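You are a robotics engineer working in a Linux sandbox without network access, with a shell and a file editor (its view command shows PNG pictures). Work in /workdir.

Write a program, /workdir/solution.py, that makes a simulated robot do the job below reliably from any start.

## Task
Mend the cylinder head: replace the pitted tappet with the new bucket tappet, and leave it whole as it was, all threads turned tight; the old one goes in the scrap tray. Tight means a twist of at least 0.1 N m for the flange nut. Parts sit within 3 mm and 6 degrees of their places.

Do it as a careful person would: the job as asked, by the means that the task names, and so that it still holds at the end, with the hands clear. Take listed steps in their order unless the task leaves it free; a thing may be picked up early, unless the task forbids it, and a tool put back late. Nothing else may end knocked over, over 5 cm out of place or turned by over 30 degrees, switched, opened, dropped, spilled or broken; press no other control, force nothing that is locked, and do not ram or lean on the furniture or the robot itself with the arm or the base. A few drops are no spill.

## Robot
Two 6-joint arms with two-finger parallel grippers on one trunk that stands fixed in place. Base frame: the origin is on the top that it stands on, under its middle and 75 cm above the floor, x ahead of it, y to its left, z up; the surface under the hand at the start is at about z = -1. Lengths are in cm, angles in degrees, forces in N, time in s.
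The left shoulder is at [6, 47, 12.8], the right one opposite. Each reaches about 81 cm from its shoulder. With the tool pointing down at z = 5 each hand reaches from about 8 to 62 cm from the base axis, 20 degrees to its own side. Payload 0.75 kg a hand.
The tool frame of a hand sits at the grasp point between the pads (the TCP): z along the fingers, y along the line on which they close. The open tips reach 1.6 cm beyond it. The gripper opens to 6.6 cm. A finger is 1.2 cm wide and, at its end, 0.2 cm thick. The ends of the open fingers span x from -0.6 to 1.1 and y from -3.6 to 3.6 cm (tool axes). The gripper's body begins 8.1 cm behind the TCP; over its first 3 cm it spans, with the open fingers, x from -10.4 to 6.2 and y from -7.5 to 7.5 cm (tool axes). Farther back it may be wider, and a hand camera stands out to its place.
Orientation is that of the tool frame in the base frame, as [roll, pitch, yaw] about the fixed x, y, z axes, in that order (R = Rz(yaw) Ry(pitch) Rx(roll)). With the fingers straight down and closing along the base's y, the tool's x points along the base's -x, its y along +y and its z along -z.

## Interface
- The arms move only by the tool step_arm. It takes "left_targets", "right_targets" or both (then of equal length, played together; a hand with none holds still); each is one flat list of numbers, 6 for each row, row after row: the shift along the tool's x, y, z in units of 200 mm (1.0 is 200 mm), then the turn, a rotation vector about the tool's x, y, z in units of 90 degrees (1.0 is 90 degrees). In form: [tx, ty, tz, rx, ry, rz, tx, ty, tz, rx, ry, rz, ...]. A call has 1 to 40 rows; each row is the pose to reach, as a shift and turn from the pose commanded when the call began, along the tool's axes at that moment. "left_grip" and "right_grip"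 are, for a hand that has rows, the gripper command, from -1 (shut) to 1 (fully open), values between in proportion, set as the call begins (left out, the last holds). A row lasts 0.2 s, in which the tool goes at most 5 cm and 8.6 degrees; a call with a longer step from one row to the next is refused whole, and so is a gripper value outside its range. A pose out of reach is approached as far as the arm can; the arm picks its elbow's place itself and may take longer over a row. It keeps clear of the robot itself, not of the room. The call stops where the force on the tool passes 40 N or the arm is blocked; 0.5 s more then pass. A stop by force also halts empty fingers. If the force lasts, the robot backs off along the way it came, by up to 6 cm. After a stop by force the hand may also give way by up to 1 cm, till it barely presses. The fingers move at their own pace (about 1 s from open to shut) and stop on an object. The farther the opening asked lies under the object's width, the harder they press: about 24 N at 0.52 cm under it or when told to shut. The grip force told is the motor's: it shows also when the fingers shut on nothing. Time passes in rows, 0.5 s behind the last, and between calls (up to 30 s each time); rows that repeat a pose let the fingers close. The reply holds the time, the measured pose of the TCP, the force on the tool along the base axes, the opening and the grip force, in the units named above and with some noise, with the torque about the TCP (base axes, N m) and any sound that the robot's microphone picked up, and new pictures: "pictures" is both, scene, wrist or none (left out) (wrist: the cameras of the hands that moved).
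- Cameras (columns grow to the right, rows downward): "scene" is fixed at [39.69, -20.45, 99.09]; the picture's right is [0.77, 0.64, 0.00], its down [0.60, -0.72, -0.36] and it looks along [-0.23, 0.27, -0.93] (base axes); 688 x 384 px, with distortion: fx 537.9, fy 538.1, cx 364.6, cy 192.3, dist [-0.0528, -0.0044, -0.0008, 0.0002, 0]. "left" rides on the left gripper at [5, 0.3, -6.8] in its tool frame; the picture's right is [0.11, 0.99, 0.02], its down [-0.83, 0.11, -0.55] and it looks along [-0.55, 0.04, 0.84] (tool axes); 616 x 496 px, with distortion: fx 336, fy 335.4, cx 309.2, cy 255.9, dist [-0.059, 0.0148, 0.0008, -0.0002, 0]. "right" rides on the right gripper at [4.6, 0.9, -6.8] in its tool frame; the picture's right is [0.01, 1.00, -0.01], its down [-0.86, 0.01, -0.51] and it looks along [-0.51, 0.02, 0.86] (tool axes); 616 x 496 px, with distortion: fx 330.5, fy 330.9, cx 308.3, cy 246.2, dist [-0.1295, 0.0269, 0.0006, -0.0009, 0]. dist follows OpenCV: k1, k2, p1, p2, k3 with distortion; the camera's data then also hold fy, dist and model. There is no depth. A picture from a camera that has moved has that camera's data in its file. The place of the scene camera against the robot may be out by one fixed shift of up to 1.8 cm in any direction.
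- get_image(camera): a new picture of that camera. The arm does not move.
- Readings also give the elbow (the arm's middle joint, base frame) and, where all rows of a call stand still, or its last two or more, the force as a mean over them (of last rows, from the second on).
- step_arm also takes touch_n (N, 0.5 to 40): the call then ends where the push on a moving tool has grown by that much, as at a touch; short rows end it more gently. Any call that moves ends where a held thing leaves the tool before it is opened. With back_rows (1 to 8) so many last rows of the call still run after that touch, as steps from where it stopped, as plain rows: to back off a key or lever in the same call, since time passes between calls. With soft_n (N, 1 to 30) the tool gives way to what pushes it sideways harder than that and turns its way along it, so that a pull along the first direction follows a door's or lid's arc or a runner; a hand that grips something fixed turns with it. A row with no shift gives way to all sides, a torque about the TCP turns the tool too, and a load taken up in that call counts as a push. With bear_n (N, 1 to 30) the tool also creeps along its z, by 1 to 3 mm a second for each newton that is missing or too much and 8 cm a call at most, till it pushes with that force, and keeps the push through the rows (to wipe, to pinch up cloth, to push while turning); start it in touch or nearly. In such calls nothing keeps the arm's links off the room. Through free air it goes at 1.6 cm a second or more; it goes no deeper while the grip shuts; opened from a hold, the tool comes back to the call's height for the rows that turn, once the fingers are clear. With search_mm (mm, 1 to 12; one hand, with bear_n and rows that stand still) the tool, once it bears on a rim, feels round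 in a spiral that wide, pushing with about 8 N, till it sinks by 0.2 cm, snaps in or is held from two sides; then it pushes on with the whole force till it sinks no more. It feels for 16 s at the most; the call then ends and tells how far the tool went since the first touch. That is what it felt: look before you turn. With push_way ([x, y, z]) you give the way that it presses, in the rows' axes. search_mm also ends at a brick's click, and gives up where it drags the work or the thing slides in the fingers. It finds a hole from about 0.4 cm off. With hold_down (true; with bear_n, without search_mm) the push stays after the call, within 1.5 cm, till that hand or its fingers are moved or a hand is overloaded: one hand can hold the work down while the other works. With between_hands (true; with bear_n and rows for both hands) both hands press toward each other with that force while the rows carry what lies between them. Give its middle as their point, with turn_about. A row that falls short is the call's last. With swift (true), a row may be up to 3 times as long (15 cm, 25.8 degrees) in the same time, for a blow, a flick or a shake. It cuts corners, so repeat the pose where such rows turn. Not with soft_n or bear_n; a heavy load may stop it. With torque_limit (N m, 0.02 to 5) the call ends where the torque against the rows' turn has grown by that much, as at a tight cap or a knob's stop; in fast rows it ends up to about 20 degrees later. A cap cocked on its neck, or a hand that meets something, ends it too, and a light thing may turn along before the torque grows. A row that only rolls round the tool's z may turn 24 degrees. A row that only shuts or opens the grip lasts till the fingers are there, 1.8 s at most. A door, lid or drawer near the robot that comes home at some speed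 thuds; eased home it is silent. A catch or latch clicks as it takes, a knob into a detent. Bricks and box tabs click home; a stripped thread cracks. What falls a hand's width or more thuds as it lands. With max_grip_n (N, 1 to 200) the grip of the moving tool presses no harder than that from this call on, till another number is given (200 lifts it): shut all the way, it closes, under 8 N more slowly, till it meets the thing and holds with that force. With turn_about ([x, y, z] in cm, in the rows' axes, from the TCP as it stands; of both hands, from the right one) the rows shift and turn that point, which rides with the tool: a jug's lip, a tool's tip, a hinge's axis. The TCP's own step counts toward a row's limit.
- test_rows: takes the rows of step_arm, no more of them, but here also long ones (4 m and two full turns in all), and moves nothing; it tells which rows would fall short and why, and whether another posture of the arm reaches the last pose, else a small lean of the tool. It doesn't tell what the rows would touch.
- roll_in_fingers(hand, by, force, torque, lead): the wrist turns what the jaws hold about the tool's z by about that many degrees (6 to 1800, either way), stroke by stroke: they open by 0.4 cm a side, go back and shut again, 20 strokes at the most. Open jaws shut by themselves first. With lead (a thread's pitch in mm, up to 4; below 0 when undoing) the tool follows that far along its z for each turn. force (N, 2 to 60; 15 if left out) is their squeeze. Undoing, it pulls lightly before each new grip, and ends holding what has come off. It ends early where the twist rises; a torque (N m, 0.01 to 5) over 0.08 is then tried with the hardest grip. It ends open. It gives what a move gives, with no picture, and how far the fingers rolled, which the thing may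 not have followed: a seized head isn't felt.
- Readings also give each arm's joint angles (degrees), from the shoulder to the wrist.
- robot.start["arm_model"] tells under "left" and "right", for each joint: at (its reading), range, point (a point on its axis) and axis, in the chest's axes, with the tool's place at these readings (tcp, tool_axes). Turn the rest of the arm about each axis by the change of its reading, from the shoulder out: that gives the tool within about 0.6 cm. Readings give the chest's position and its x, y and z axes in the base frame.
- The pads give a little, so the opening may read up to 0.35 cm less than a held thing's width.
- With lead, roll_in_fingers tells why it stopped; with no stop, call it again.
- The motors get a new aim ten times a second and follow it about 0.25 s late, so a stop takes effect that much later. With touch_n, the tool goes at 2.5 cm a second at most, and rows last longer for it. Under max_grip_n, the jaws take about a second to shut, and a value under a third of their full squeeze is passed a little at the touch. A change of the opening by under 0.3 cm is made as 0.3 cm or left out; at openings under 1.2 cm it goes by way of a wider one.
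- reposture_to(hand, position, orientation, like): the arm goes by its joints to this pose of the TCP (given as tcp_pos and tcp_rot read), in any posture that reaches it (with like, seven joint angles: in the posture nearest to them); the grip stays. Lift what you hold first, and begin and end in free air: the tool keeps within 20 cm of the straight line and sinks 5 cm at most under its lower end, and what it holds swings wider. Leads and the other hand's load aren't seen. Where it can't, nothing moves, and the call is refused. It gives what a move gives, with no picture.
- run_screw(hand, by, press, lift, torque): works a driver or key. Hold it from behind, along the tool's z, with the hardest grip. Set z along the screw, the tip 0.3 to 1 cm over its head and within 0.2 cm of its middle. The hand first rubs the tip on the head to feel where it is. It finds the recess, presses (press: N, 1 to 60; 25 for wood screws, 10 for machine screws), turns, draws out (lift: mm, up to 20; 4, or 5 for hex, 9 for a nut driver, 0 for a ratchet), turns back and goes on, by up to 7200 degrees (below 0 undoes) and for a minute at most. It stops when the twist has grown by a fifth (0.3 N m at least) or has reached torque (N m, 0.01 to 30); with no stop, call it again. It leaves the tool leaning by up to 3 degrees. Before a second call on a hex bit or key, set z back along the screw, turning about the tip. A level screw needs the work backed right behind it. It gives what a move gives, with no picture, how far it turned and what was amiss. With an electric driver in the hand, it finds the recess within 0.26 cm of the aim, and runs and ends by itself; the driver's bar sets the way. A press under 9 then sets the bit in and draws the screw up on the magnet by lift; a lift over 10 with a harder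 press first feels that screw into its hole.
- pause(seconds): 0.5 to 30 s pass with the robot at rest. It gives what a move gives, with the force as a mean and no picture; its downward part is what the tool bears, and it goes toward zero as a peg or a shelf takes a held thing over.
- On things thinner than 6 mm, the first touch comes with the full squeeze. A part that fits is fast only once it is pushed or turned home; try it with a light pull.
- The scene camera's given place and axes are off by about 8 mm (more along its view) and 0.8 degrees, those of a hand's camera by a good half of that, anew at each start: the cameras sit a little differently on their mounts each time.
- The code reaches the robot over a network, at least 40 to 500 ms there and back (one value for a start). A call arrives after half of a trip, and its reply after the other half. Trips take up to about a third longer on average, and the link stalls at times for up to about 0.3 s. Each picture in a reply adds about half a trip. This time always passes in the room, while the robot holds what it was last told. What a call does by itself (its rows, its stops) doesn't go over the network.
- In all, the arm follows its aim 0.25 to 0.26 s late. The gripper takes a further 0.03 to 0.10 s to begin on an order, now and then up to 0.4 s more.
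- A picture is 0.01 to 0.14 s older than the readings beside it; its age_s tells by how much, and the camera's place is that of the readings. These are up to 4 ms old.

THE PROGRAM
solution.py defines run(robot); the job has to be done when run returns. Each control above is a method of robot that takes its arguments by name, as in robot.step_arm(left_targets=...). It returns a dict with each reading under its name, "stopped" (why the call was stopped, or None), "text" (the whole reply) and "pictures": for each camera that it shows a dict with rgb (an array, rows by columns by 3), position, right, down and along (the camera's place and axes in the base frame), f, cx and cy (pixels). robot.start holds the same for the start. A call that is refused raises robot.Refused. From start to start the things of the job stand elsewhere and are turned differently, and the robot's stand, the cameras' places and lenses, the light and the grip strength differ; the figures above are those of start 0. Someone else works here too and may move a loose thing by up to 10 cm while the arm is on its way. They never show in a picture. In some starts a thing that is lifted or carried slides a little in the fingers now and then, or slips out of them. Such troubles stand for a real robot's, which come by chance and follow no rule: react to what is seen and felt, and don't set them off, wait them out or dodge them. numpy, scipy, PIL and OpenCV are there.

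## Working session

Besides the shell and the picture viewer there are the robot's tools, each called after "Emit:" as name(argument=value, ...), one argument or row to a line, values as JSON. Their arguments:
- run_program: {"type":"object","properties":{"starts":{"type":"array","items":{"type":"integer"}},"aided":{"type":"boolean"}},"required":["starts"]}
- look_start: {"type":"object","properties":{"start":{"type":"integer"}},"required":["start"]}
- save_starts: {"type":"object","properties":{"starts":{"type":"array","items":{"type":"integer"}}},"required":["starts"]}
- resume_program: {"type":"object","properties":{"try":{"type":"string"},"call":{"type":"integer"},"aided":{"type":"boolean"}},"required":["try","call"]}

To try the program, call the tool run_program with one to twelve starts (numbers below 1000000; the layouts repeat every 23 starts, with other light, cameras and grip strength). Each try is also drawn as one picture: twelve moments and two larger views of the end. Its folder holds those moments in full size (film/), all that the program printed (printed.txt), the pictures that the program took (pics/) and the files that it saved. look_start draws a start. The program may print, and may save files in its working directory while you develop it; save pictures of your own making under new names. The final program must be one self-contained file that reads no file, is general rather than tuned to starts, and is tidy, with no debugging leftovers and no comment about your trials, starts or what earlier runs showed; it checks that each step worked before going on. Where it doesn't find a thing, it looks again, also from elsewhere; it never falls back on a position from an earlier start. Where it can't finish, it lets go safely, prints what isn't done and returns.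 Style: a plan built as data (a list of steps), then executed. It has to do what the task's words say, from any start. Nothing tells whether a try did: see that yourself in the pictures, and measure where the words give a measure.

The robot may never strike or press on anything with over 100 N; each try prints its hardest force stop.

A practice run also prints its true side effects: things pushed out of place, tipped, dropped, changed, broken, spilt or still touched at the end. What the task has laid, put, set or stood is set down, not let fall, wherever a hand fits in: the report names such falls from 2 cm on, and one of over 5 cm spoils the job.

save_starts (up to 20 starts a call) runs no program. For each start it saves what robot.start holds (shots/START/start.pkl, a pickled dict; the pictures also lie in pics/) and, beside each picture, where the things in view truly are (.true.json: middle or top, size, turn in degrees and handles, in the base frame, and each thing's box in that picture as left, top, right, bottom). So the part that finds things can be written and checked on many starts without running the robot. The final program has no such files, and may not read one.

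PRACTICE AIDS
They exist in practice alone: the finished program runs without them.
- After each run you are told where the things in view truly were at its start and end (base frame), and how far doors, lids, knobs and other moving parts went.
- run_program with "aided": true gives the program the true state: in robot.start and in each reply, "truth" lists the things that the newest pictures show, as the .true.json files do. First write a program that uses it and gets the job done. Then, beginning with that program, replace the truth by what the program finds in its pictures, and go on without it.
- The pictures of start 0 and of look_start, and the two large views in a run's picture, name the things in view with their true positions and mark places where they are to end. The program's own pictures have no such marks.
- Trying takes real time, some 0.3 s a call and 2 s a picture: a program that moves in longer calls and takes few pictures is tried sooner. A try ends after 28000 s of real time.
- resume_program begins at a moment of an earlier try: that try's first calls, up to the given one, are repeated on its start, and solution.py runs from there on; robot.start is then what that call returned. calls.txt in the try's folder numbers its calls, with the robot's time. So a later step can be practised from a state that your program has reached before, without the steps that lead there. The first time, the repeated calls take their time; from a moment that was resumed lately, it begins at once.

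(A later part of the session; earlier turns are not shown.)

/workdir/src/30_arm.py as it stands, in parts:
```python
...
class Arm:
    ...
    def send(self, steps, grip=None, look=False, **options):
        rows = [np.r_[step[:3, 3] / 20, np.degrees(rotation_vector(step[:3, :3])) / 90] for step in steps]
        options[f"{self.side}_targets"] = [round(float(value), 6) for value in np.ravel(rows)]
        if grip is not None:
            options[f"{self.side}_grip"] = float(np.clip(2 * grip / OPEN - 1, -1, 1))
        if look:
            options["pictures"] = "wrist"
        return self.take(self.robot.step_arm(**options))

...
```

```bash
cd /workdir && grep -v " look \|stroke" runs/020_start1/trace.txt | sed 's/  */ /g' | cut -c1-200 | sed -n '1,24p;64,175p'
```

```text
[26] head [15.04 -5.97 9.34] -96.45 1.0 main right tray [ 0.5 -25.75 0.54]
[26] true shaft yaw [-97.0] true size 1.0
[26] STEP lay the new tappet ready
[26] candidate new tappet 1.36 [ 16.6 -25.2 2.67]
[26] candidate new tappet 0.4 [37. 9.3 2.67]
[26] candidate new tappet 0.11 [ 7.9 -13.8 2.67]
[26] route right [ 17.63 -25.81 10.28] -40.0 cost 0.0 top 28.01 22
[27] sight new tappet at [ 16.55 -25.15 1.41] tilt 0.0 ERR [ 0.01 0.08 -0.05] ttilt 0 score 0.82 moved [-0.05 0.05 0. ]
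[27] STEP unscrew nut 1
[27] route right [13.39 -1.46 18.47] -66.45 cost 0.0 top 18.47 18
[28] gauge nut 1 home [ 0. -0.03 0.02] tilt 0.1 ERR [-0.01 -0.06 0.08] 0 ttilt 0 score 0.73
[66] lift test 0.01
[70] lift test 0.31
[74] lift test 0.81
[75] hold nut 1 home [-0.05 -0.02 2.17] tilt 0.6 ERR [0.01 0.05 0.13] 1 ttilt 1 score 0.56 slid [ 0.03 -0.01 -0. ] [ 0.02 0.14 -0.32]
[75] STEP put nut 1 aside
[75] free_place nut 1 [ 22. -29. 1.36] cost 0.1
[75] route right [ 22. -28.99 9.44] 57.9 cost 0.0 top 18.25 20
[76] still_bare 12 0
[76] hold nut 1 at [ 22. -29.05 7.59] tilt 0.7 ERR [-0.07 -0.06 0.07] 0 ttilt 1 score 0.6 slid [ 0.03 0. -0.05] [-0.06 -0.89 0.39]
[78] press [-0. 0.07 -0.16] [-2.9 -3.2 20.6] None
[80] sight nut 1 at [ 22. -28.95 0.64] tilt 0.0 ERR [-0.06 -0.06 0.12] 0 ttilt 0 score 0.78 moved [ 0.01 -0.02 0.05]
[80] STEP unscrew nut 2
[80] route right [17.65 -1.95 18.47] -66.45 cost 0.01 top 19.97 32
[253] press [ 0.04 0.06 -0.11] [-4.8 -2.3 23.8] None
[255] sight nut 4 at [ 26.08 -38.92 0.68] tilt 0.0 ERR [-0.15 0.01 0.08] -1 ttilt 0 score 0.75 moved [0.05 0.02 0.04]
[255] STEP lift off the first bearing cap
[255] take_out first bearing cap cost 0.0 yaw 83.55 lean 0
[255] route right [15.55 -1.41 17.54] 83.55 cost 0.03 top 19.04 31
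[261] hold first bearing cap home [-0.01 -0. -0.02] tilt 0.5 ERR [-0.03 0. -0.01] 0 ttilt 0 score 0.55 slid [-0.01 0. 0.02] [ 0.48 -0.18 -0.21]
[262] STEP put the first bearing cap aside
[262] free_place first bearing cap [ 40. -37. 1.87] cost 0.16
[262] route right [ 40.03 -36.78 9.19] 83.62 cost 0.06 top 20.75 32
[263] still_bare 42 0
[263] hold first bearing cap at [ 39.77 -36.97 7.45] tilt 1.7 ERR [-0.07 0.01 0.01] 0 ttilt 2 score 0.75 slid [0.01 0. 0.01] [-0.27 0.22 0.29]
[265] press [ 0.04 0.05 -0.01] [ 2.8 0.1 18.1] None
[267] sight first bearing cap at [ 40.06 -36.93 1.04] tilt 0.0 ERR [-0.12 -0.07 -0.08] 0 ttilt 0 score 0.76 moved [0.02 0.02 0.05]
[267] STEP lift off the second bearing cap
[267] take_out second bearing cap cost 0.0 yaw 83.55 lean 0
[267] route right [14.59 -9.94 17.54] 83.55 cost 0.04 top 20.54 27
[272] hold second bearing cap home [-0.01 0.02 -0.03] tilt 0.6 ERR [0.01 0. 0.01] 1 ttilt 0 score 0.62 slid [-0.01 0. 0.03] [ 0.62 0.13 -0.52]
[273] STEP put the second bearing cap aside
[273] free_place second bearing cap [ 32. -43. 1.87] cost 0.17
[273] route right [ 32.05 -42.64 9.2 ] 83.49 cost 0.02 top 17.91 26
[274] still_bare 42 0
[274] hold second bearing cap at [ 31.56 -42.91 7.62] tilt 1.7 ERR [-0.1 -0.03 0.04] 0 ttilt 2 score 0.77 slid [ 0.02 0. -0. ] [-0.22 -0.09 0.46]
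[276] press [ 0.13 0.04 -0.05] [-1.5 -2. 24.2] None
[278] sight second bearing cap at [ 32.13 -43. 1.01] tilt 0.0 ERR [-0.11 -0.1 -0.06] 0 ttilt 0 score 0.78 moved [ 0. -0.04 0.06]
[278] STEP lift out the camshaft
[278] take_out camshaft cost 0.08 yaw -96.45 lean -5
[278] route right [ 24. -36. 28.] 0.0 cost 0.0 top 28.0 30
[279] route left [15.01 -6.2 17.54] -96.45 cost 5.47 top 28.15 29
[280] SHORT [-0.36 0.11 1.95] None
[284] hold camshaft home [-0.03 -0.01 0.05] tilt 0.0 ERR [ 0.05 -0.04 0.02] 0 ttilt 0 score 0.68 slid [ 0.02 -0.02 -0.05] [ 0.03 0.01 -0.1 ]
[285] aside [30. 27. 3.14] 20.0 0.11
[285] route left [30.25 27.11 3.94] 19.9 cost 0.38 top 18.13 33
[286] SHORT [ 14.55 31.4 -11.27] stopped in row 7 (left hand): the force on the tool passed its limit at 40 N (the readings are from after the stop); the commanded pose is now the measured one
[287] route left [30.25 27.11 3.94] 19.9 cost 0.27 top 18.11 31
[288] hold camshaft at [28.42 26.34 2.63] tilt 4.8 ERR [ 0.24 -0.06 0.01] 0 ttilt 6 score 0.6 slid [-0.12 -0.01 0.22] [-4.28 -2.28 -0.19]
[288] STEP find the pitted tappet
[288] route right [14.75 -2.77 22.99] -160.0 cost 0.0 top 27.89 43
[290] rust [0.01 0.01 0. 0. 0. 0. ]
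[290] route right [15.55 -9.47 22.99] 0.0 cost 0.0 top 22.99 44
[292] rust [0.01 0.01 0. 0.01 0.01 0.42]
[292] STEP pull out the pitted tappet
[292] take_out pitted tappet cost 0.0 yaw -51.45 lean 0
[292] route right [ 14.05 -16.58 17.54] -51.45 cost 0.0 top 22.97 18
[296] hold pitted tappet home [-0.31 -0.24 0.04] tilt 23.8 ERR [-0.1 -0.01 -0.12] ttilt 0 score 0.79 slid [ 0.39 0.05 -0.04] [ -0.21 -23.8 -0.05]
[297] STEP clear the pitted tappet away
[297] tray_pose right [ 0.5 -25.75 0.54] 0.35
[297] route right [ 0.32 -24.9 12.55] 105.15 cost 0.18 top 21.6 42
[299] tray [ 0.5 -25.75 0.54] None
[299] free_place pitted tappet [ 22. -23. 2.67] cost 0.15
[299] route right [ 22.59 -23.64 10.15] -44.59 cost 0.17 top 22.47 47
[301] still_bare 0 0
[301] hold pitted tappet at [ 21.78 -22.91 8.07] tilt 23.1 ERR [-0.03 0.05 0.19] ttilt 24 score 0.83 slid [-0.39 -0.05 0.13] [ 0.33 22.73 0.21]
[301] route right [ 22.16 -23.17 4.59] -44.45 cost 0.02 top 12.99 13
[303] press [ 0.07 0.03 -0.16] [ 0.1 -1.5 16.9] None
[305] sight pitted tappet at [ 22.06 -23. 1.24] tilt 0.0 ERR [0.06 0.04 0.12] ttilt 0 score 0.81 moved [-0.01 -0.03 -0. ]
[305] STEP fit the new tappet in place of the pitted tappet
[305] fetch new tappet right cost 0.0 yaw 73.78 -1.0
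[305] route right [ 16.64 -24.86 7.49] 73.78 cost 0.05 top 10.49 26
[306] sight new tappet at [ 16.56 -25.17 1.19] tilt 0.0 ERR [-0.06 -0.06 0.17] ttilt 0 score 0.74 moved [ 0.01 -0.02 -0.21]
[306] route right [ 16.61 -24.87 4.86] 80.59 cost 0.0 top 7.44 7
[307] sight new tappet at [ 16.57 -25.15 1.18] tilt 0.0 ERR [-0.08 -0.06 0.18] ttilt 0 score 0.75 moved [ 0. 0.02 -0.02]
[310] hold new tappet at [ 16.54 -25.13 1.22] tilt 0.5 ERR [-0.09 -0.02 0.14] ttilt 0 score 0.7 slid [ 0. 0.01 -0.05] [ 0.16 -0.49 0.01]
[311] route right [ 14.05 -16.93 19.4 ] -51.45 cost 0.0 top 19.4 33
[312] hold new tappet home [ 0.39 -0.01 8.08] tilt 1.0 ERR [-0.01 -0.04 0.15] ttilt 1 score 0.76 slid [-0. 0. -0.] [ 0.37 -0.23 0.22]
[313] hold new tappet home [ 0.29 -0.01 1.62] tilt 0.7 ERR [-0.01 -0.02 0.21] ttilt 1 score 0.69 slid [-0. -0.01 -0. ] [-0.11 0.02 0.11]
[316] hover new tappet [ 0.02 -0.04 0.07] 0.48
[317] press [-0. -0.01 -0.42] [ 1.1 -0.3 6.5] None
[318] press [-0.01 0.01 -0.14] [ 0.6 3.3 17.8] None
[319] hold new tappet home [-0.28 -0.23 -0.06] tilt 24.7 ERR [-0.15 -0.01 -0.03] ttilt 0 score 0.79 slid [ 0.34 0.03 -0.04] [ -0.43 -24.63 -0.1 ]
[321] seated new tappet home [ 0.01 0.05 -0.34] tilt 2.6 ERR [-0.05 -0.09 0.36] ttilt 0 score 0.68
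[321] STEP put the camshaft back
[322] hold camshaft at [28.55 26.47 2.43] tilt 5.7 ERR [0.08 0.02 0.13] 0 ttilt 6 score 0.65 slid [-0.16 0.03 0.16] [-0.84 -0.37 0.34]
[322] route right [ 24. -36. 28.] 0.0 cost 0.0 top 28.0 19
[323] route left [15.13 -6. 18.91] -96.69 cost 0.99 top 18.91 32
[324] hold camshaft home [ 0.07 -0.03 5.34] tilt 12.0 ERR [ 0.07 -0.01 0.03] 1 ttilt 12 score 0.7 slid [ 0.02 -0.01 -0.03] [ -5.26 -11.47 -0.19]
[324] TROUBLE the camshaft has turned in the fingers
[324] STEP put the camshaft back
[325] hold camshaft home [ 0.08 -0.03 5.34] tilt 12.2 ERR [ 0.06 -0.01 0.03] 1 ttilt 12 score 0.7 slid [-0.01 -0. 0. ] [-0.41 0.01 -0.08]
[325] free_place camshaft [34. 35. 1.74] cost 0.19
[325] route left [34.19 34.73 9.82] -94.65 cost 1.09 top 18.38 30
[326] TROUBLE the camshaft slipped out of the fingers
[326] STEP put the camshaft back
[326] route left [24. 36. 28.] 0.0 cost 8.69 top 28.0 28
[327] SHORT [ 8.03 41.08 9.34] None
[327] route left [24. 36. 28.] 0.0 cost 11.39 top 28.0 27
[328] route right [ 33. -16.34 15.68] 120.0 cost 0.25 top 29.48 34
[329] route right [ 24. -36. 28.] 0.0 cost 0.24 top 31.0 37
[330] route left [ 4.7 3.11 19.11] 0.0 cost 0.01 top 27.53 26
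[331] route left [24. 36. 28.] 0.0 cost 0.04 top 28.0 27
[332] route right [ 1.63 -19.06 18.09] 60.0 cost 0.0 top 28.26 21
[333] route right [ 24. -36. 28.] 0.0 cost 0.0 top 28.0 21
[334] route left [24.57 13.61 17.14] 0.0 cost 0.0 top 27.92 18
[335] route left [13.59 20.64 19.11] 0.0 cost 0.0 top 19.11 10
[336] route left [ 4.33 15.19 18.39] -140.0 cost 0.0 top 19.27 32
[337] route left [24. 36. 28.] 0.0 cost 0.0 top 28.0 34
[338] route right [ -0.12 -20.62 20.72] 0.0 cost 0.0 top 27.86 19
[339] route right [ 16.85 -27.65 20.72] 0.0 cost 0.0 top 20.72 11
[340] route right [ 33.36 -27.64 19.76] 100.0 cost 0.0 top 20.88 25
[341] TROUBLE the camshaft was not found
[341] STEP put the camshaft back
[341] route right [26.88 -5.58 20.72] -160.0 cost 0.04 top 20.72 25
[342] route right [ 24. -36. 28.] 0.0 cost 0.0 top 28.0 44
[344] route left [ 8.53 -0.64 19.11] 140.0 cost 0.0 top 27.9 49
[346] route left [24. 36. 28.] 0.0 cost 0.0 top 28.0 49
[348] route right [ 1.63 -19.06 18.09] 60.0 cost 0.0 top 28.0 20
[349] route right [ 24. -36. 28.] 0.0 cost 0.0 top 28.0 22
[350] route left [24.57 13.61 17.14] 0.0 cost 0.0 top 27.93 18
[351] route left [13.59 20.64 19.11] 0.0 cost 0.0 top 19.11 10
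[352] route left [ 4.33 15.19 18.39] -140.0 cost 0.0 top 19.24 32
[353] route left [24. 36. 28.] 0.0 cost 0.0 top 28.0 34
[354] route right [ -0.12 -20.62 20.72] 0.0 cost 0.0 top 28.01 19
[355] route right [ 16.85 -27.65 20.72] 0.0 cost 0.0 top 20.72 11
```

```bash
cd /workdir && grep -h "stopped" runs/020_start[01]/raw.txt | grep -v "torque grew" | sed "s/\['stopped.*//; s/step_arm//" | cut -c1-270
```

```text
40  left {} 124.2 [25.63, -0.64, 7.66] [-178.2, -11.0, 32.7] [-4.5, 17.2, -3.5] [-0.3, 0.04, -0.03] 2.73 23.9 stopped in row 13 (left hand): the force on the tool passed its limit at 48 N (the readings are from after the stop); the commanded pose is now the measured one
43  left {} 130.3 [25.63, -0.44, 7.66] [-178.0, -11.1, 31.4] [-5.4, 16.7, -4.4] [-0.28, 0.0, -0.01] 2.73 24.6 stopped in row 13 (left hand): the force on the tool passed its limit at 50 N (the readings are from after the stop); the commanded pose is now the measured one
129  right {'pictures': 'wrist'} 351.8 [10.45, -8.53, 16.19] [-178.9, 0.4, -90.4] [1.2, 5.2, 2.8] [-0.4, 0.05, 0.05] 0.0 18.6 stopped in row 6 (right hand): the held thing left the tool; the commanded pose is now the measured one ['stops so far: 2, the hardest at 50 N',
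187  right {'pictures': 'wrist'} 485.6 [14.16, 0.15, 16.55] [-178.8, 1.2, -120.0] [-1.1, -2.9, -0.9] [-0.12, 0.02, -0.04] 0.0 18.9 stopped in row 6 (right hand): the held thing left the tool; the commanded pose is now the measured one ['stops so far: 2, the hardest at 5
340  left {'bear_n': 6, 'search_mm': 3} 905.5 [13.2, -4.44, 12.07] [-174.9, 23.1, 97.1] [-0.9, 8.8, -4.0] [-0.41, -0.09, 0.02] 2.07 23.6 stopped in row 2 (left hand): it sank and bears again, or is held from two sides; the commanded pose is now the measured one ['the le
532  right {'torque_limit': 0.16, 'right_grip': -1.0} 1382.7 [13.09, -0.17, 14.28] [179.9, 0.3, -177.8] [0.3, 2.6, 1.6] [-0.21, -0.01, -0.03] 0.0 19.2 stopped in row 9 (right hand): the held thing left the tool; the commanded pose is now the measured one ['stops so far:
539  right {} 1396.0 [16.2, 0.74, 14.44] [-178.4, 4.3, -121.6] [-0.9, -2.9, -1.8] [-0.2, -0.03, -0.09] 2.51 0.5 stopped in row 2 (right hand): the force on the tool passed its limit at 40 N (the readings are from after the stop); the commanded pose is now the measured o
540  right {} 1397.2 [16.2, 0.75, 14.44] [-178.5, 4.3, -121.5] [0.2, -3.9, -2.2] [0.0, -0.11, 0.0] 2.51 0.0 stopped in row 2 (right hand): the force on the tool passed its limit at 40 N (the readings are from after the stop); the commanded pose is now the measured one [
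541  right {} 1398.4 [16.19, 0.74, 14.45] [-178.6, 4.4, -121.9] [-1.3, -7.4, -3.1] [0.06, -0.07, -0.04] 2.51 0.2 stopped in row 2 (right hand): the force on the tool passed its limit at 40 N (the readings are from after the stop); the commanded pose is now the measured 
544  right {} 1406.4 [16.03, 0.8, 14.65] [-178.8, 4.4, -120.8] [-1.5, -5.9, -3.5] [-0.01, -0.08, -0.05] 2.51 0.1 stopped in row 2 (right hand): the force on the tool passed its limit at 40 N (the readings are from after the stop); the commanded pose is now the measured 
546  right {} 1408.5 [16.03, 0.77, 14.65] [-178.8, 4.4, -121.9] [-0.6, -5.1, -2.4] [-0.01, -0.11, -0.03] 2.51 0.1 stopped in row 2 (right hand): the force on the tool passed its limit at 51 N (the readings are from after the stop); the commanded pose is now the measured
549  right {} 1416.6 [15.98, 0.76, 14.76] [-178.8, 4.4, -122.0] [-0.8, -2.0, -1.4] [-0.34, -0.02, -0.05] 2.53 0.5 stopped in row 2 (right hand): the force on the tool passed its limit at 40 N (the readings are from after the stop); the commanded pose is now the measured
550  right {} 1417.9 [15.98, 0.77, 14.75] [-178.8, 4.4, -121.9] [-0.6, -3.9, -2.6] [-0.3, -0.03, -0.05] 2.53 0.9 stopped in row 2 (right hand): the force on the tool passed its limit at 40 N (the readings are from after the stop); the commanded pose is now the measured 
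551  right {} 1419.2 [15.98, 0.77, 14.75] [-178.8, 4.4, -121.9] [0.3, -2.8, -1.8] [-0.33, 0.02, -0.06] 2.51 0.7 stopped in row 2 (right hand): the force on the tool passed its limit at 40 N (the readings are from after the stop); the commanded pose is now the measured o
556  right {'torque_limit': 0.16, 'right_grip': -1.0} 1431.4 [13.15, -0.09, 14.48] [-179.5, 0.3, 175.7] [-0.4, 1.3, 1.3] [-0.17, -0.03, -0.01] 0.0 18.7 stopped in row 10 (right hand): the held thing left the tool; the commanded pose is now the measured one ['stops so fa
560  right {} 1436.6 [13.77, -0.08, 13.85] [-179.3, 0.6, -119.2] [4.4, 17.6, 2.9] [0.38, -0.21, 0.06] 2.53 0.1 stopped in row 2 (right hand): the force on the tool passed its limit at 40 N (the readings are from after the stop); the commanded pose is now the measured on
561  right {'torque_limit': 0.16, 'right_grip': -1.0} 1439.8 [12.88, -0.26, 13.82] [-179.7, 0.1, -170.8] [-0.2, 2.4, 1.2] [-0.17, -0.04, 0.01] 0.0 17.9 stopped in row 8 (right hand): the held thing left the tool; the commanded pose is now the measured one ['stops so far
176  right {'pictures': 'wrist'} 478.4 [12.9, -10.06, 18.08] [-179.5, 0.1, -127.0] [0.9, -1.1, 0.1] [-0.06, 0.12, -0.05] 0.0 21.6 stopped in row 4 (right hand): the held thing left the tool; the commanded pose is now the measured one 
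240  right {'pictures': 'wrist'} 630.7 [17.17, -10.75, 18.19] [-179.7, 1.0, -127.6] [-0.9, -3.1, -2.2] [0.32, -0.06, 0.03] 0.0 21.8 stopped in row 5 (right hand): the held thing left the tool; the commanded pose is now the measured one 
286  left {'pictures': 'wrist'} 762.5 [15.43, -5.21, 15.47] [-177.9, 4.0, 92.8] [-5.3, 21.3, -10.5] [-0.24, -0.03, 0.01] 2.13 28.1 stopped in row 7 (left hand): the force on the tool passed its limit at 40 N (the readings are from after the stop); the commanded pose is 
326  left {'pictures': 'wrist'} 906.4 [16.03, -5.54, 15.96] [-175.1, 0.5, 86.1] [-4.3, 19.0, -6.4] [-0.12, -0.04, -0.06] 0.0 19.2 stopped in row 6 (left hand): the force on the tool passed its limit at 40 N (the readings are from after the stop); the commanded pose is n
```

```bash
cd /workdir && wc -l src/*.py dev/harness.py && cat dev/build.sh && cat src/10_geometry.py src/20_view.py
```

```text
  124 src/10_geometry.py
  120 src/20_view.py
  235 src/30_arm.py
  135 src/40_head.py
  193 src/45_shapes.py
  161 src/50_bench.py
  148 src/60_job.py
  274 src/70_hands.py
  321 src/80_steps.py
   86 dev/harness.py
 1797 total
#!/bin/sh
cd /workdir; cat src/*.py dev/harness.py > dev/lib.py; cat dev/lib.py "$@" > solution.py; python3 -m py_compile solution.py
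"""Replace the pitted tappet of a cylinder head.

The holes in the head's deck and the fingertips, both seen by the hand cameras, tell where the hands truly are.
Lengths are in cm, angles in degrees unless they are joint vectors (radians), poses are 4 x 4 matrices.
"""
from dataclasses import dataclass
from itertools import combinations, permutations, product

import cv2
import numpy as np
from numpy.linalg import inv, norm
from scipy import ndimage
from scipy.spatial.transform import Rotation


class Trouble(Exception):
    """A step did not have the effect it should have."""


FITTED, HELD, LOOSE, LOST = "fitted", "held", "loose", "lost"


# ---------------------------------------------------------------------------------------------------- geometry

UP = np.array([0.0, 0.0, 1.0])
FLAT = np.array([1.0, 1.0, 0.0])


def rotation(vector):
    return cv2.Rodrigues(np.asarray(vector, float))[0]


def rotation_vector(matrix):
    return Rotation.from_matrix(matrix).as_rotvec()


def turn(axis, degrees):
    return rotation(np.eye(3)["xyz".index(axis)] * np.radians(degrees))


def frame(position=(0, 0, 0), axes=np.eye(3)):
    pose = np.eye(4)
    pose[:3, :3], pose[:3, 3] = axes, position
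    return pose


def nudge(values):
    """The pose made of a shift and a rotation vector in degrees."""
    return frame(values[:3], rotation(np.radians(values[3:])))


def shifted(pose, shift):
    return frame(pose[:3, 3] + shift, pose[:3, :3])


def down(yaw=0.0, lean=0.0):
    """Tool axes with the fingers down; a positive lean brings the camera over the fingertips."""
    return turn("z", yaw) @ np.diag([-1.0, 1.0, -1.0]) @ turn("y", lean)


def carry(pose, points):
    return np.asarray(points, float) @ pose[:3, :3].T + pose[:3, 3]


def unit(vectors):
    return vectors / (norm(vectors, axis=-1, keepdims=True) + 1e-12)


def wrap(degrees, period=360.0):
    return (degrees + period / 2) % period - period / 2


def bearing(vector):
    return np.degrees(np.arctan2(vector[1], vector[0]))


def yaw_of(pose):
    return wrap(bearing(pose[:3, 1]) - 90)


def between(a, b):
    """The angle between unit vectors."""
    return np.degrees(np.arccos(np.clip((a * b).sum(axis=-1), -1, 1)))


def askew(a, b):
    return np.degrees(norm(rotation_vector(a[:3, :3] @ b[:3, :3].T)))


def straight(start, goal, pace=3.0):
    """Poses in even steps on the straight way to a goal."""
    shift, twist = goal[:3, 3] - start[:3, 3], rotation_vector(goal[:3, :3] @ start[:3, :3].T)
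    count = int(max(norm(shift) / pace, askew(start, goal) / 6)) + 1
    return [frame(start[:3, 3] + part * shift, rotation(part * twist) @ start[:3, :3])
            for part in np.linspace(0, 1, count + 1)[1:]]


def circle(count):
    angles = np.arange(count) * 2 * np.pi / count
    return np.c_[np.cos(angles), np.sin(angles), np.zeros(count)]


def grid(*ranges):
    return np.stack(np.meshgrid(*ranges, indexing="ij"), axis=-1).astype(float)


def adjust(residuals, spread, start=None, rounds=6):
    """Robust Gauss-Newton fit. Residuals are in units of their noise; each value has a zero-mean prior."""
    spread = np.asarray(spread, float)
    values = np.zeros(len(spread)) if start is None else np.array(start, float)
    for _ in range(rounds):
        errors = residuals(values)
        slopes = np.array([(residuals(values + step) - errors) / 1e-4 for step in 1e-4 * np.eye(len(values))])
        weight = np.ones(len(errors))
        for _ in range(8):
            normal = (slopes * weight) @ slopes.T + np.diag(spread ** -2)
            change = -np.linalg.solve(normal, slopes @ (weight * errors) + values / spread ** 2)
            weight = 1 / (1 + ((errors + change @ slopes) / 2) ** 2)
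        values = values + change
        if np.abs(change).max() < 2e-3:
            break
    return values


# ---------------------------------------------------------------------------------------------------- pictures

class View:
    """A picture with the pose of its camera."""

    def __init__(self, picture):
        self.colour = cv2.GaussianBlur(picture["rgb"].astype(np.float32), (0, 0), 0.7)
        self.grey = self.colour.mean(axis=2)
        self.focal = np.array([picture["f"], picture.get("fy", picture["f"])])
        self.centre = np.array([picture["cx"], picture["cy"]])
        self.lens = np.array(picture.get("dist", np.zeros(5)), float)
        axes = Rotation.from_matrix(np.c_[picture["right"], picture["down"], picture["along"]]).as_matrix()
        self.pose = frame(picture["position"], axes)
        self.fingers = np.zeros(self.grey.shape, np.uint8)
        self.arm = self.joints = self.tool = self.opening = None

    def project(self, points, pose=None):
        pose = self.pose if pose is None else pose
        local = (np.asarray(points, float) - pose[:3, 3]) @ pose[:3, :3]
        x, y = np.moveaxis(local[..., :2] / np.maximum(local[..., 2:], 0.01), -1, 0)
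        r2 = np.minimum(x * x + y * y, 2.5)
        k1, k2, p1, p2, k3 = self.lens
        gain = 1 + r2 * (k1 + r2 * (k2 + r2 * k3)) + 2 * p1 * y + 2 * p2 * x
        bent = np.stack([x * gain + p2 * r2, y * gain + p1 * r2], axis=-1)
        return np.where((r2 < 2.5)[..., None], bent * self.focal + self.centre, -999.0)

    def rays(self, pixels):
        pixels = np.asarray(pixels, float)
        matrix = np.array([[self.focal[0], 0, self.centre[0]], [0, self.focal[1], self.centre[1]], [0, 0, 1]])
        flat = cv2.undistortPointsIter(pixels.reshape(-1, 1, 2), matrix, self.lens, None, None,
                                       (cv2.TERM_CRITERIA_COUNT, 20, 0))[:, 0]
        return (np.c_[flat, np.ones(len(flat))] @ self.pose[:3, :3].T).reshape(pixels.shape[:-1] + (3,))

    def on_level(self, pixels, height):
        rays = self.rays(pixels)
        return self.pose[:3, 3] + rays * (height - self.pose[2, 3]) / np.minimum(rays[..., 2:], -1e-3)

    def holds(self, pixels, margin=2):
        return ((pixels >= margin) & (pixels <= np.array(self.grey.shape[::-1]) - 1 - margin)).all(axis=-1)

    def sample(self, pixels, image=None):
        image = self.grey if image is None else image
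        flat = np.asarray(pixels, np.float32).reshape(-1, 2)
        sheet = np.resize(flat, (len(flat) // 1024 + 1, 1024, 2))
        values = cv2.remap(image, sheet, None, cv2.INTER_LINEAR, borderMode=cv2.BORDER_REPLICATE)
        return values.reshape(-1, *image.shape[2:])[:len(flat)].reshape(pixels.shape[:-1] + image.shape[2:])

    def outline(self, points, tangents, pose=None):
        """Pixels of edge points and their normals, which point outward for an outline that runs anticlockwise."""
        pixels = self.project(points, pose)
        along = unit(self.project(points + 0.01 * tangents, pose) - pixels)
        return pixels, along[..., ::-1] * [-1, 1]

    def edges(self, pixels, normals, reach, sign=0):
        """The strongest edge along each normal (sign 1: lighter outside, 0: any change of colour), and its strength."""
        steps = np.arange(-reach - 1, reach + 1.01, 0.5)
        lines = pixels[:, None] + steps[:, None] * normals[:, None]
        along = normals[:, None, ::-1] * [1, -1]
        profile = self.sample(np.array([lines - along, lines, lines + along]), self.colour).mean(axis=0)
        slope = profile[:, 2:] - profile[:, :-2]
        slope = sign * slope.mean(axis=2) if sign else np.sqrt((slope ** 2).mean(axis=2))
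        best = slope[:, 1:-1].argmax(axis=1) + 1
        before, peak, after = (slope[np.arange(len(best)), best + k] for k in (-1, 0, 1))
        bend = np.minimum(before - 2 * peak + after, -1e-6)
        offset = steps[best + 1] + np.clip(0.25 * (before - after) / bend, -0.5, 0.5)
        return pixels + offset[:, None] * normals, np.where((peak >= before) & (peak >= after), peak, 0.0)

    def edge_maps(self, slack):
        """For each of 12 directions, how clearly an edge with that normal passes within slack pixels."""
        light = np.log(self.colour + 25)
        slopes = cv2.Sobel(light, -1, 1, 0) + 1j * cv2.Sobel(light, -1, 0, 1)
        squared = (slopes ** 2).mean(axis=2)
        power, angle = np.abs(squared), np.angle(squared)
        clarity = power / (0.05 + 0.7 * power + 0.3 * cv2.dilate(power, np.ones((3, 3))))
        spread = cv2.getStructuringElement(cv2.MORPH_ELLIPSE, (2 * slack + 1,) * 2)
        return np.array([cv2.dilate(clarity * np.maximum(0, 3 * np.cos(angle - k * np.pi / 6) - 2), spread)
                         for k in range(12)])

    def shows(self, pixels):
        """Whether pixels lie in the picture and clear of the fingers."""
        return self.holds(pixels) & (self.sample(pixels, self.fingers) == 0)


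def dark_discs(view, height, radius):
    """Pixels of the centres of all whole dark discs of about that radius on a level."""
    ground = cv2.morphologyEx(view.grey, cv2.MORPH_CLOSE, np.ones((61, 61), np.uint8))
    dark = (view.grey < 0.55 * ground).astype(np.uint8)
    ring, found = circle(24), []
    for contour in cv2.findContours(dark, cv2.RETR_LIST, cv2.CHAIN_APPROX_NONE)[0]:
        if not 12 <= len(contour) <= 250:
            continue
        rim = view.on_level(contour[:, 0], height)
        centre = (rim.max(axis=0) + rim.min(axis=0)) / 2
        spokes = norm(rim - centre, axis=1)
        size = spokes.mean()
        if not 0.6 * radius < size < 1.3 * radius or spokes.std() > 0.2 * radius:
            continue
        for reach in (3, 2):
            pixels, normals = view.outline(centre + size * ring, np.cross(UP, ring))
            spokes = norm(view.on_level(view.edges(pixels, normals, reach, 1)[0], height) - centre, axis=1)
            fit = np.linalg.lstsq(ring + UP, spokes, rcond=None)[0]
            centre, size = centre + fit * [1, 1, 0], fit[2]
        rough = np.abs(spokes - (ring + UP) @ fit).max() / size
        inside = view.sample(view.project(centre + 0.45 * size * ring)).max()
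        outside = np.percentile(view.sample(view.project(centre + 1.4 * size * ring)), 30)
        if view.holds(pixels).all() and rough < 0.09 and abs(size / radius - 1) < 0.2 and inside < 0.6 * outside:
            found.append(view.project(centre))
    return np.array(found).reshape(-1, 2)


def polyline(corners, spacing, trim=0.12):
    """Points and tangents along straight edges, kept off the corners."""
    points, tangents = [], []
    for a, b in zip(corners[:-1], corners[1:]):
        parts = np.linspace(trim, 1 - trim, max(3, round(norm(b - a) / spacing)))
        points.append(a + parts[:, None] * (b - a))
        tangents.append(np.tile(unit(b - a), (len(parts), 1)))
    return np.vstack(points), np.vstack(tangents)
```

```bash
cd /workdir && cat src/30_arm.py
```

```text
# ---------------------------------------------------------------------------------------------------- arms

OPEN = 6.6
TIP = 1.6
# Outline of a fingertip as its camera sees it, in tool axes with y counted from the gripping face.
FINGER = np.array([[1.16, 0.88, 0], [0.845, 0.166, TIP], [0.845, 0, TIP], [-0.152, 0, TIP], [-0.717, 0.15, 0]])


def finger_edges(opening):
    parts = polyline(FINGER[:2], 0.16), polyline(FINGER[2:], 0.16)
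    points = np.vstack([part[0] for part in parts]) + [0, opening / 2, 0]
    tangents = np.vstack([part[1] for part in parts])
    return np.r_[points, points * [1, -1, 1]], np.r_[tangents, tangents * [-1, 1, -1]]


def finger_mask(view, eye):
    """The pixels that the fingers cover."""
    back = np.linspace(0, 3.4, 18)[:, None]
    outline = np.r_[FINGER[1] + back[::-1] * (FINGER[0] - FINGER[1]), FINGER[2:3],
                    FINGER[3] + back * (FINGER[4] - FINGER[3])] + [0, view.opening / 2, 0]
    mask = np.zeros(view.grey.shape, np.uint8)
    for side in (-1, 1):
        pixels = view.project(outline * [1, side, 1], eye)
        pixels = pixels[pixels[:, 0] > -999]
        beyond = [pixels[-1] + [0, 900], pixels[0] + [900 * side, 900], pixels[0] + [900 * side, 0]]
        cv2.fillPoly(mask, [np.r_[pixels, beyond].astype(np.int32)], 255)
    return cv2.dilate(mask, np.ones((5, 5)))


class Chain:
    """The kinematics of one arm."""
    USED = [0, 1, 3, 4, 5, 6]

    def __init__(self, model, chest):
        self.zero = np.radians(np.array(model["at"])[self.USED])
        self.limits = np.radians(np.array(model["range"])[self.USED])
        self.points = np.array(model["point"])[self.USED] + chest
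        self.axes = unit(np.array(model["axis"])[self.USED])
        self.tool = frame(model["tcp"] + chest, Rotation.from_matrix(np.array(model["tool_axes"]).T).as_matrix())

    def links(self, joints):
        poses = [np.eye(4)]
        for axis, point, angle in zip(self.axes, self.points, joints - self.zero):
            axes = rotation(axis * angle)
            poses.append(poses[-1] @ frame(point - axes @ point, axes))
        return poses[1:]

    def pose(self, joints):
        return self.links(joints)[-1] @ self.tool

    def solve(self, goal, joints, still=()):
        """Joints for a pose; with some joints kept still, the position goes before the orientation."""
        joints = joints.copy()
        weight = np.repeat([1.0, 2.0 if still else 20.0], 3)
        free = [j for j in range(6) if j not in still]
        for _ in range(40):
            links = self.links(joints)
            pose = links[-1] @ self.tool
            axes = np.array([link[:3, :3] @ axis for link, axis in zip(links, self.axes)])
            levers = pose[:3, 3] - np.array([carry(link, point) for link, point in zip(links, self.points)])
            slopes = (np.c_[np.cross(axes, levers), axes] * weight)[free]
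            error = np.r_[goal[:3, 3] - pose[:3, 3], rotation_vector(goal[:3, :3] @ pose[:3, :3].T)] * weight
            step = np.linalg.solve(slopes @ slopes.T + 0.01 * np.eye(len(free)), slopes @ error)
            joints[free] += step * min(1.0, 0.3 / (np.abs(step).max() + 1e-12))
            if np.abs(step).max() < 1e-5:
                break
        return joints

    def strain(self, poses):
        """How near poses bring the arm to its limits: 0 at ease, 1 at a limit."""
        shoulder, elbow, wrist = self.points[[1, 2, 4]]
        fingers, closing = poses[:, :3, 2], poses[:, :3, 1]
        reach = poses[:, :3, 3] - norm(self.tool[:3, 3] - wrist) * fingers - shoulder
        stretch = norm(reach, axis=1) / (norm(elbow - shoulder) + norm(wrist - elbow))
        slope = np.arcsin(unit(reach)[:, 2:]) - np.arccos(np.minimum(stretch, 1))[:, None]
        forearm = np.cos(slope) * unit(reach * FLAT) + np.sin(slope) * UP
        hinge = unit(np.cross(forearm, fingers))
        bend, roll = between(forearm, fingers), between(hinge, closing)
        twist = between(hinge, unit(np.cross(UP, reach)))
        return np.max([0 * bend, (stretch - 0.88) / 0.105, (bend - 105) / 19, (35 - bend) / 25, (roll - 140) / 30,
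                       (twist - 50) / 70, (22 - norm(reach * FLAT, axis=1)) / 10], axis=0) ** 4


class Arm:
    """One arm, moved by its true pose: the readings corrected by joint offsets and by the newest look."""
    SHOULDER = 1
    LEAST_MOVE = np.radians([0.03, 0.05, 0.05, 0.08, 0.06, 0.3])

    def __init__(self, robot, side):
        self.robot, self.side = robot, side
        self.chain = Chain(robot.start["arm_model"][side], np.array(robot.start["chest position"]))
        self.base = self.chain.points[self.SHOULDER]
        self.sign = np.sign(self.base[1])
        self.play = np.radians([0.14, 1.05, 0.42, 0.15, 0.2, 0.17])
        self.wound = np.zeros(6)
        self.bias, self.fix = np.zeros(6), np.eye(4)
        self.eye = self.told_eye = self.view = None
        self.load = self.in_hand = self.held_width = None
        self.take(robot.start)

    @property
    def pose(self):
        return self.fix @ self.chain.pose(self.joints + self.bias)

    @property
    def position(self):
        return self.pose[:3, 3]

    @property
    def yaw(self):
        return yaw_of(self.pose)

    @property
    def keeps_aim(self):
        return "commanded pose is now the measured" not in self.reply["text"]

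    def reading(self, name):
        return np.array(self.reply[f"{self.side}_{name}"])

    def take(self, reply):
        self.reply = reply
        read = frame(self.reading("tcp_pos"), Rotation.from_euler("xyz", self.reading("tcp_rot"), True).as_matrix())
        self.joints = self.chain.solve(read, np.radians(self.reading("joint angles")[Chain.USED]))
        self.opening = float(self.reading("opening"))
        self.view = View(reply["pictures"][self.side]) if self.side in (reply.get("pictures") or {}) else None
        if self.view:
            if self.eye is None:
                self.eye = self.told_eye = inv(read) @ self.view.pose
            self.view.arm, self.view.joints, self.view.opening = self, self.joints, self.opening
            self.place_view(self.view, self.fix)
        if self.load:
            self.load.pose = self.pose @ self.in_hand
            if self.opening < self.held_width - 0.7:
                part, self.load = self.load, None
                part.state = LOST
                raise Trouble(f"the {part.name} slipped out of the fingers")
        return reply

    def place_view(self, view, fix=np.eye(4)):
        view.tool = fix @ self.chain.pose(view.joints + self.bias)
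        view.pose, view.fingers = view.tool @ self.eye, finger_mask(view, self.eye)

    def joints_for(self, goal, near=None, still=()):
        near = self.joints if near is None else near
        return self.chain.solve(inv(self.fix) @ goal, near + self.bias, still) - self.bias

    def send(self, steps, grip=None, look=False, **options):
        rows = [np.r_[step[:3, 3] / 20, np.degrees(rotation_vector(step[:3, :3])) / 90] for step in steps]
        options[f"{self.side}_targets"] = [round(float(value), 6) for value in np.ravel(rows)]
        if grip is not None:
            options[f"{self.side}_grip"] = float(np.clip(2 * grip / OPEN - 1, -1, 1))
        if look:
            options["pictures"] = "wrist"
        return self.take(self.robot.step_arm(**options))

    def stay(self, rows=1, **options):
        before = self.joints
        reply = self.send([np.eye(4)] * rows, **options)
        self.wound = (self.wound + before - self.joints) * self.keeps_aim
        return reply

    def follow(self, poses, still=(), pressing=False, **options):
        """Go through poses, a row for each, leading each joint by the play that its friction leaves."""
        while len(poses) > 38:
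            reply, poses = self.follow(poses[:30], grip=options.get("grip")), poses[30:]
            if reply["stopped"]:
                return reply
        first, count = self.joints, len(poses)
        joints, wound, aims = first, self.wound, []
        for pose in poses:
            change = self.joints_for(pose, joints, still) - joints
            moving = np.abs(change) * count > self.LEAST_MOVE
            wound = np.where(moving, np.sign(change) * self.play, np.clip(wound, -self.play / 2, self.play / 2))
            if count > 1 and not aims:
                aims.append(self.chain.pose(joints + wound))
            joints = joints + change
            aims.append(self.chain.pose(joints + wound))
        reply = self.send(inv(self.chain.pose(first + self.wound)) @ np.array(aims + aims[-1:]), **options)
        left = joints + wound - self.joints
        moved = moving & ((np.abs(self.joints - first) > np.radians(0.1)) | (count > 3))
        if not self.keeps_aim:
            self.wound = np.zeros(6)
        elif pressing and not reply["stopped"]:
            self.wound = left
        else:
            if count <= 2 and not reply["stopped"]:
                reversed_now = moved & (np.sign(wound) * self.wound < -0.2 * self.play)
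                learnt = np.clip(left * np.sign(wound), 0.3 * self.play, 1.7 * self.play + 0.002)
                self.play = np.where(reversed_now, 0.85 * self.play + 0.15 * learnt, self.play)
            self.wound = np.where(moved, np.sign(wound) * self.play, np.clip(left, -self.play, self.play))
        return reply

    def move(self, goal, pace=3.0, **options):
        """Go straight to a pose; the shoulder, which has the most play, takes no part in a slight move."""
        slight = (abs(self.joints_for(goal) - self.joints)[self.SHOULDER] < np.radians(0.45)
                  and norm(goal[:3, 3] - self.position) < 5)
        return self.follow(straight(self.pose, goal, pace), (self.SHOULDER,) if slight else (), **options)

    def arc(self, goal, height, pull):
        """Poses on a level way round the shoulder, drawn in by pull at its middle, that never overwinds the wrist."""
        ends = []
        for pose in (self.pose, goal):
            reach = (pose[:3, 3] - self.base) * FLAT
            heading = wrap(bearing(reach) + 45 * self.sign) - 45 * self.sign
            axes = turn("z", -heading) @ pose[:3, :3]
            tilt = np.degrees(rotation_vector(axes @ down(yaw_of(axes)).T))
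            ends.append(np.r_[heading, norm(reach), yaw_of(axes), tilt])
        change = np.abs(ends[1] - ends[0])
        length = np.hypot(np.radians(change[0]) * max(end[1] for end in ends), change[1] + 3 * pull)
        count = int(max(length / 3, (abs((ends[1] - ends[0])[[0, 2]].sum()) + norm(change[3:])) / 6)) + 2
        poses = []
        for part in np.linspace(0, 1, count):
            heading, radius, yaw, *tilt = ends[0] + part * (ends[1] - ends[0])
            poses.append(frame(self.base * FLAT, turn("z", heading))
                         @ frame([radius - pull * np.sin(np.pi * part), 0, height], rotation(np.radians(tilt)) @ down(yaw)))
        return poses

    def spin(self, degrees, rise=0.0, pace=23.9, **options):
        """Set the grip, then roll about the tool's axis, anticlockwise as seen from above."""
        parts = np.linspace(0, 1, int(np.ceil(abs(degrees) / pace)) + 1)
        steps = [frame([0, 0, -rise * part], turn("z", -degrees * part)) for part in parts]
        aim = self.chain.pose(self.joints + self.wound) @ steps[-1]
        reply = self.send(steps, **options)
        self.wound = np.clip(self.chain.solve(aim, self.joints) - self.joints, -self.play, self.play) * self.keeps_aim
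        return reply

    def settle(self, goal, within=0.06, height=0.2, tries=6):
        """Repeat a short move until the tool rests close enough to the goal."""
        for _ in range(tries):
            miss = goal[:3, 3] - self.position
            if norm(miss[:2]) < within and abs(miss[2]) < height and askew(goal, self.pose) < 0.6 + 10 * within:
                break
            self.move(goal)
```

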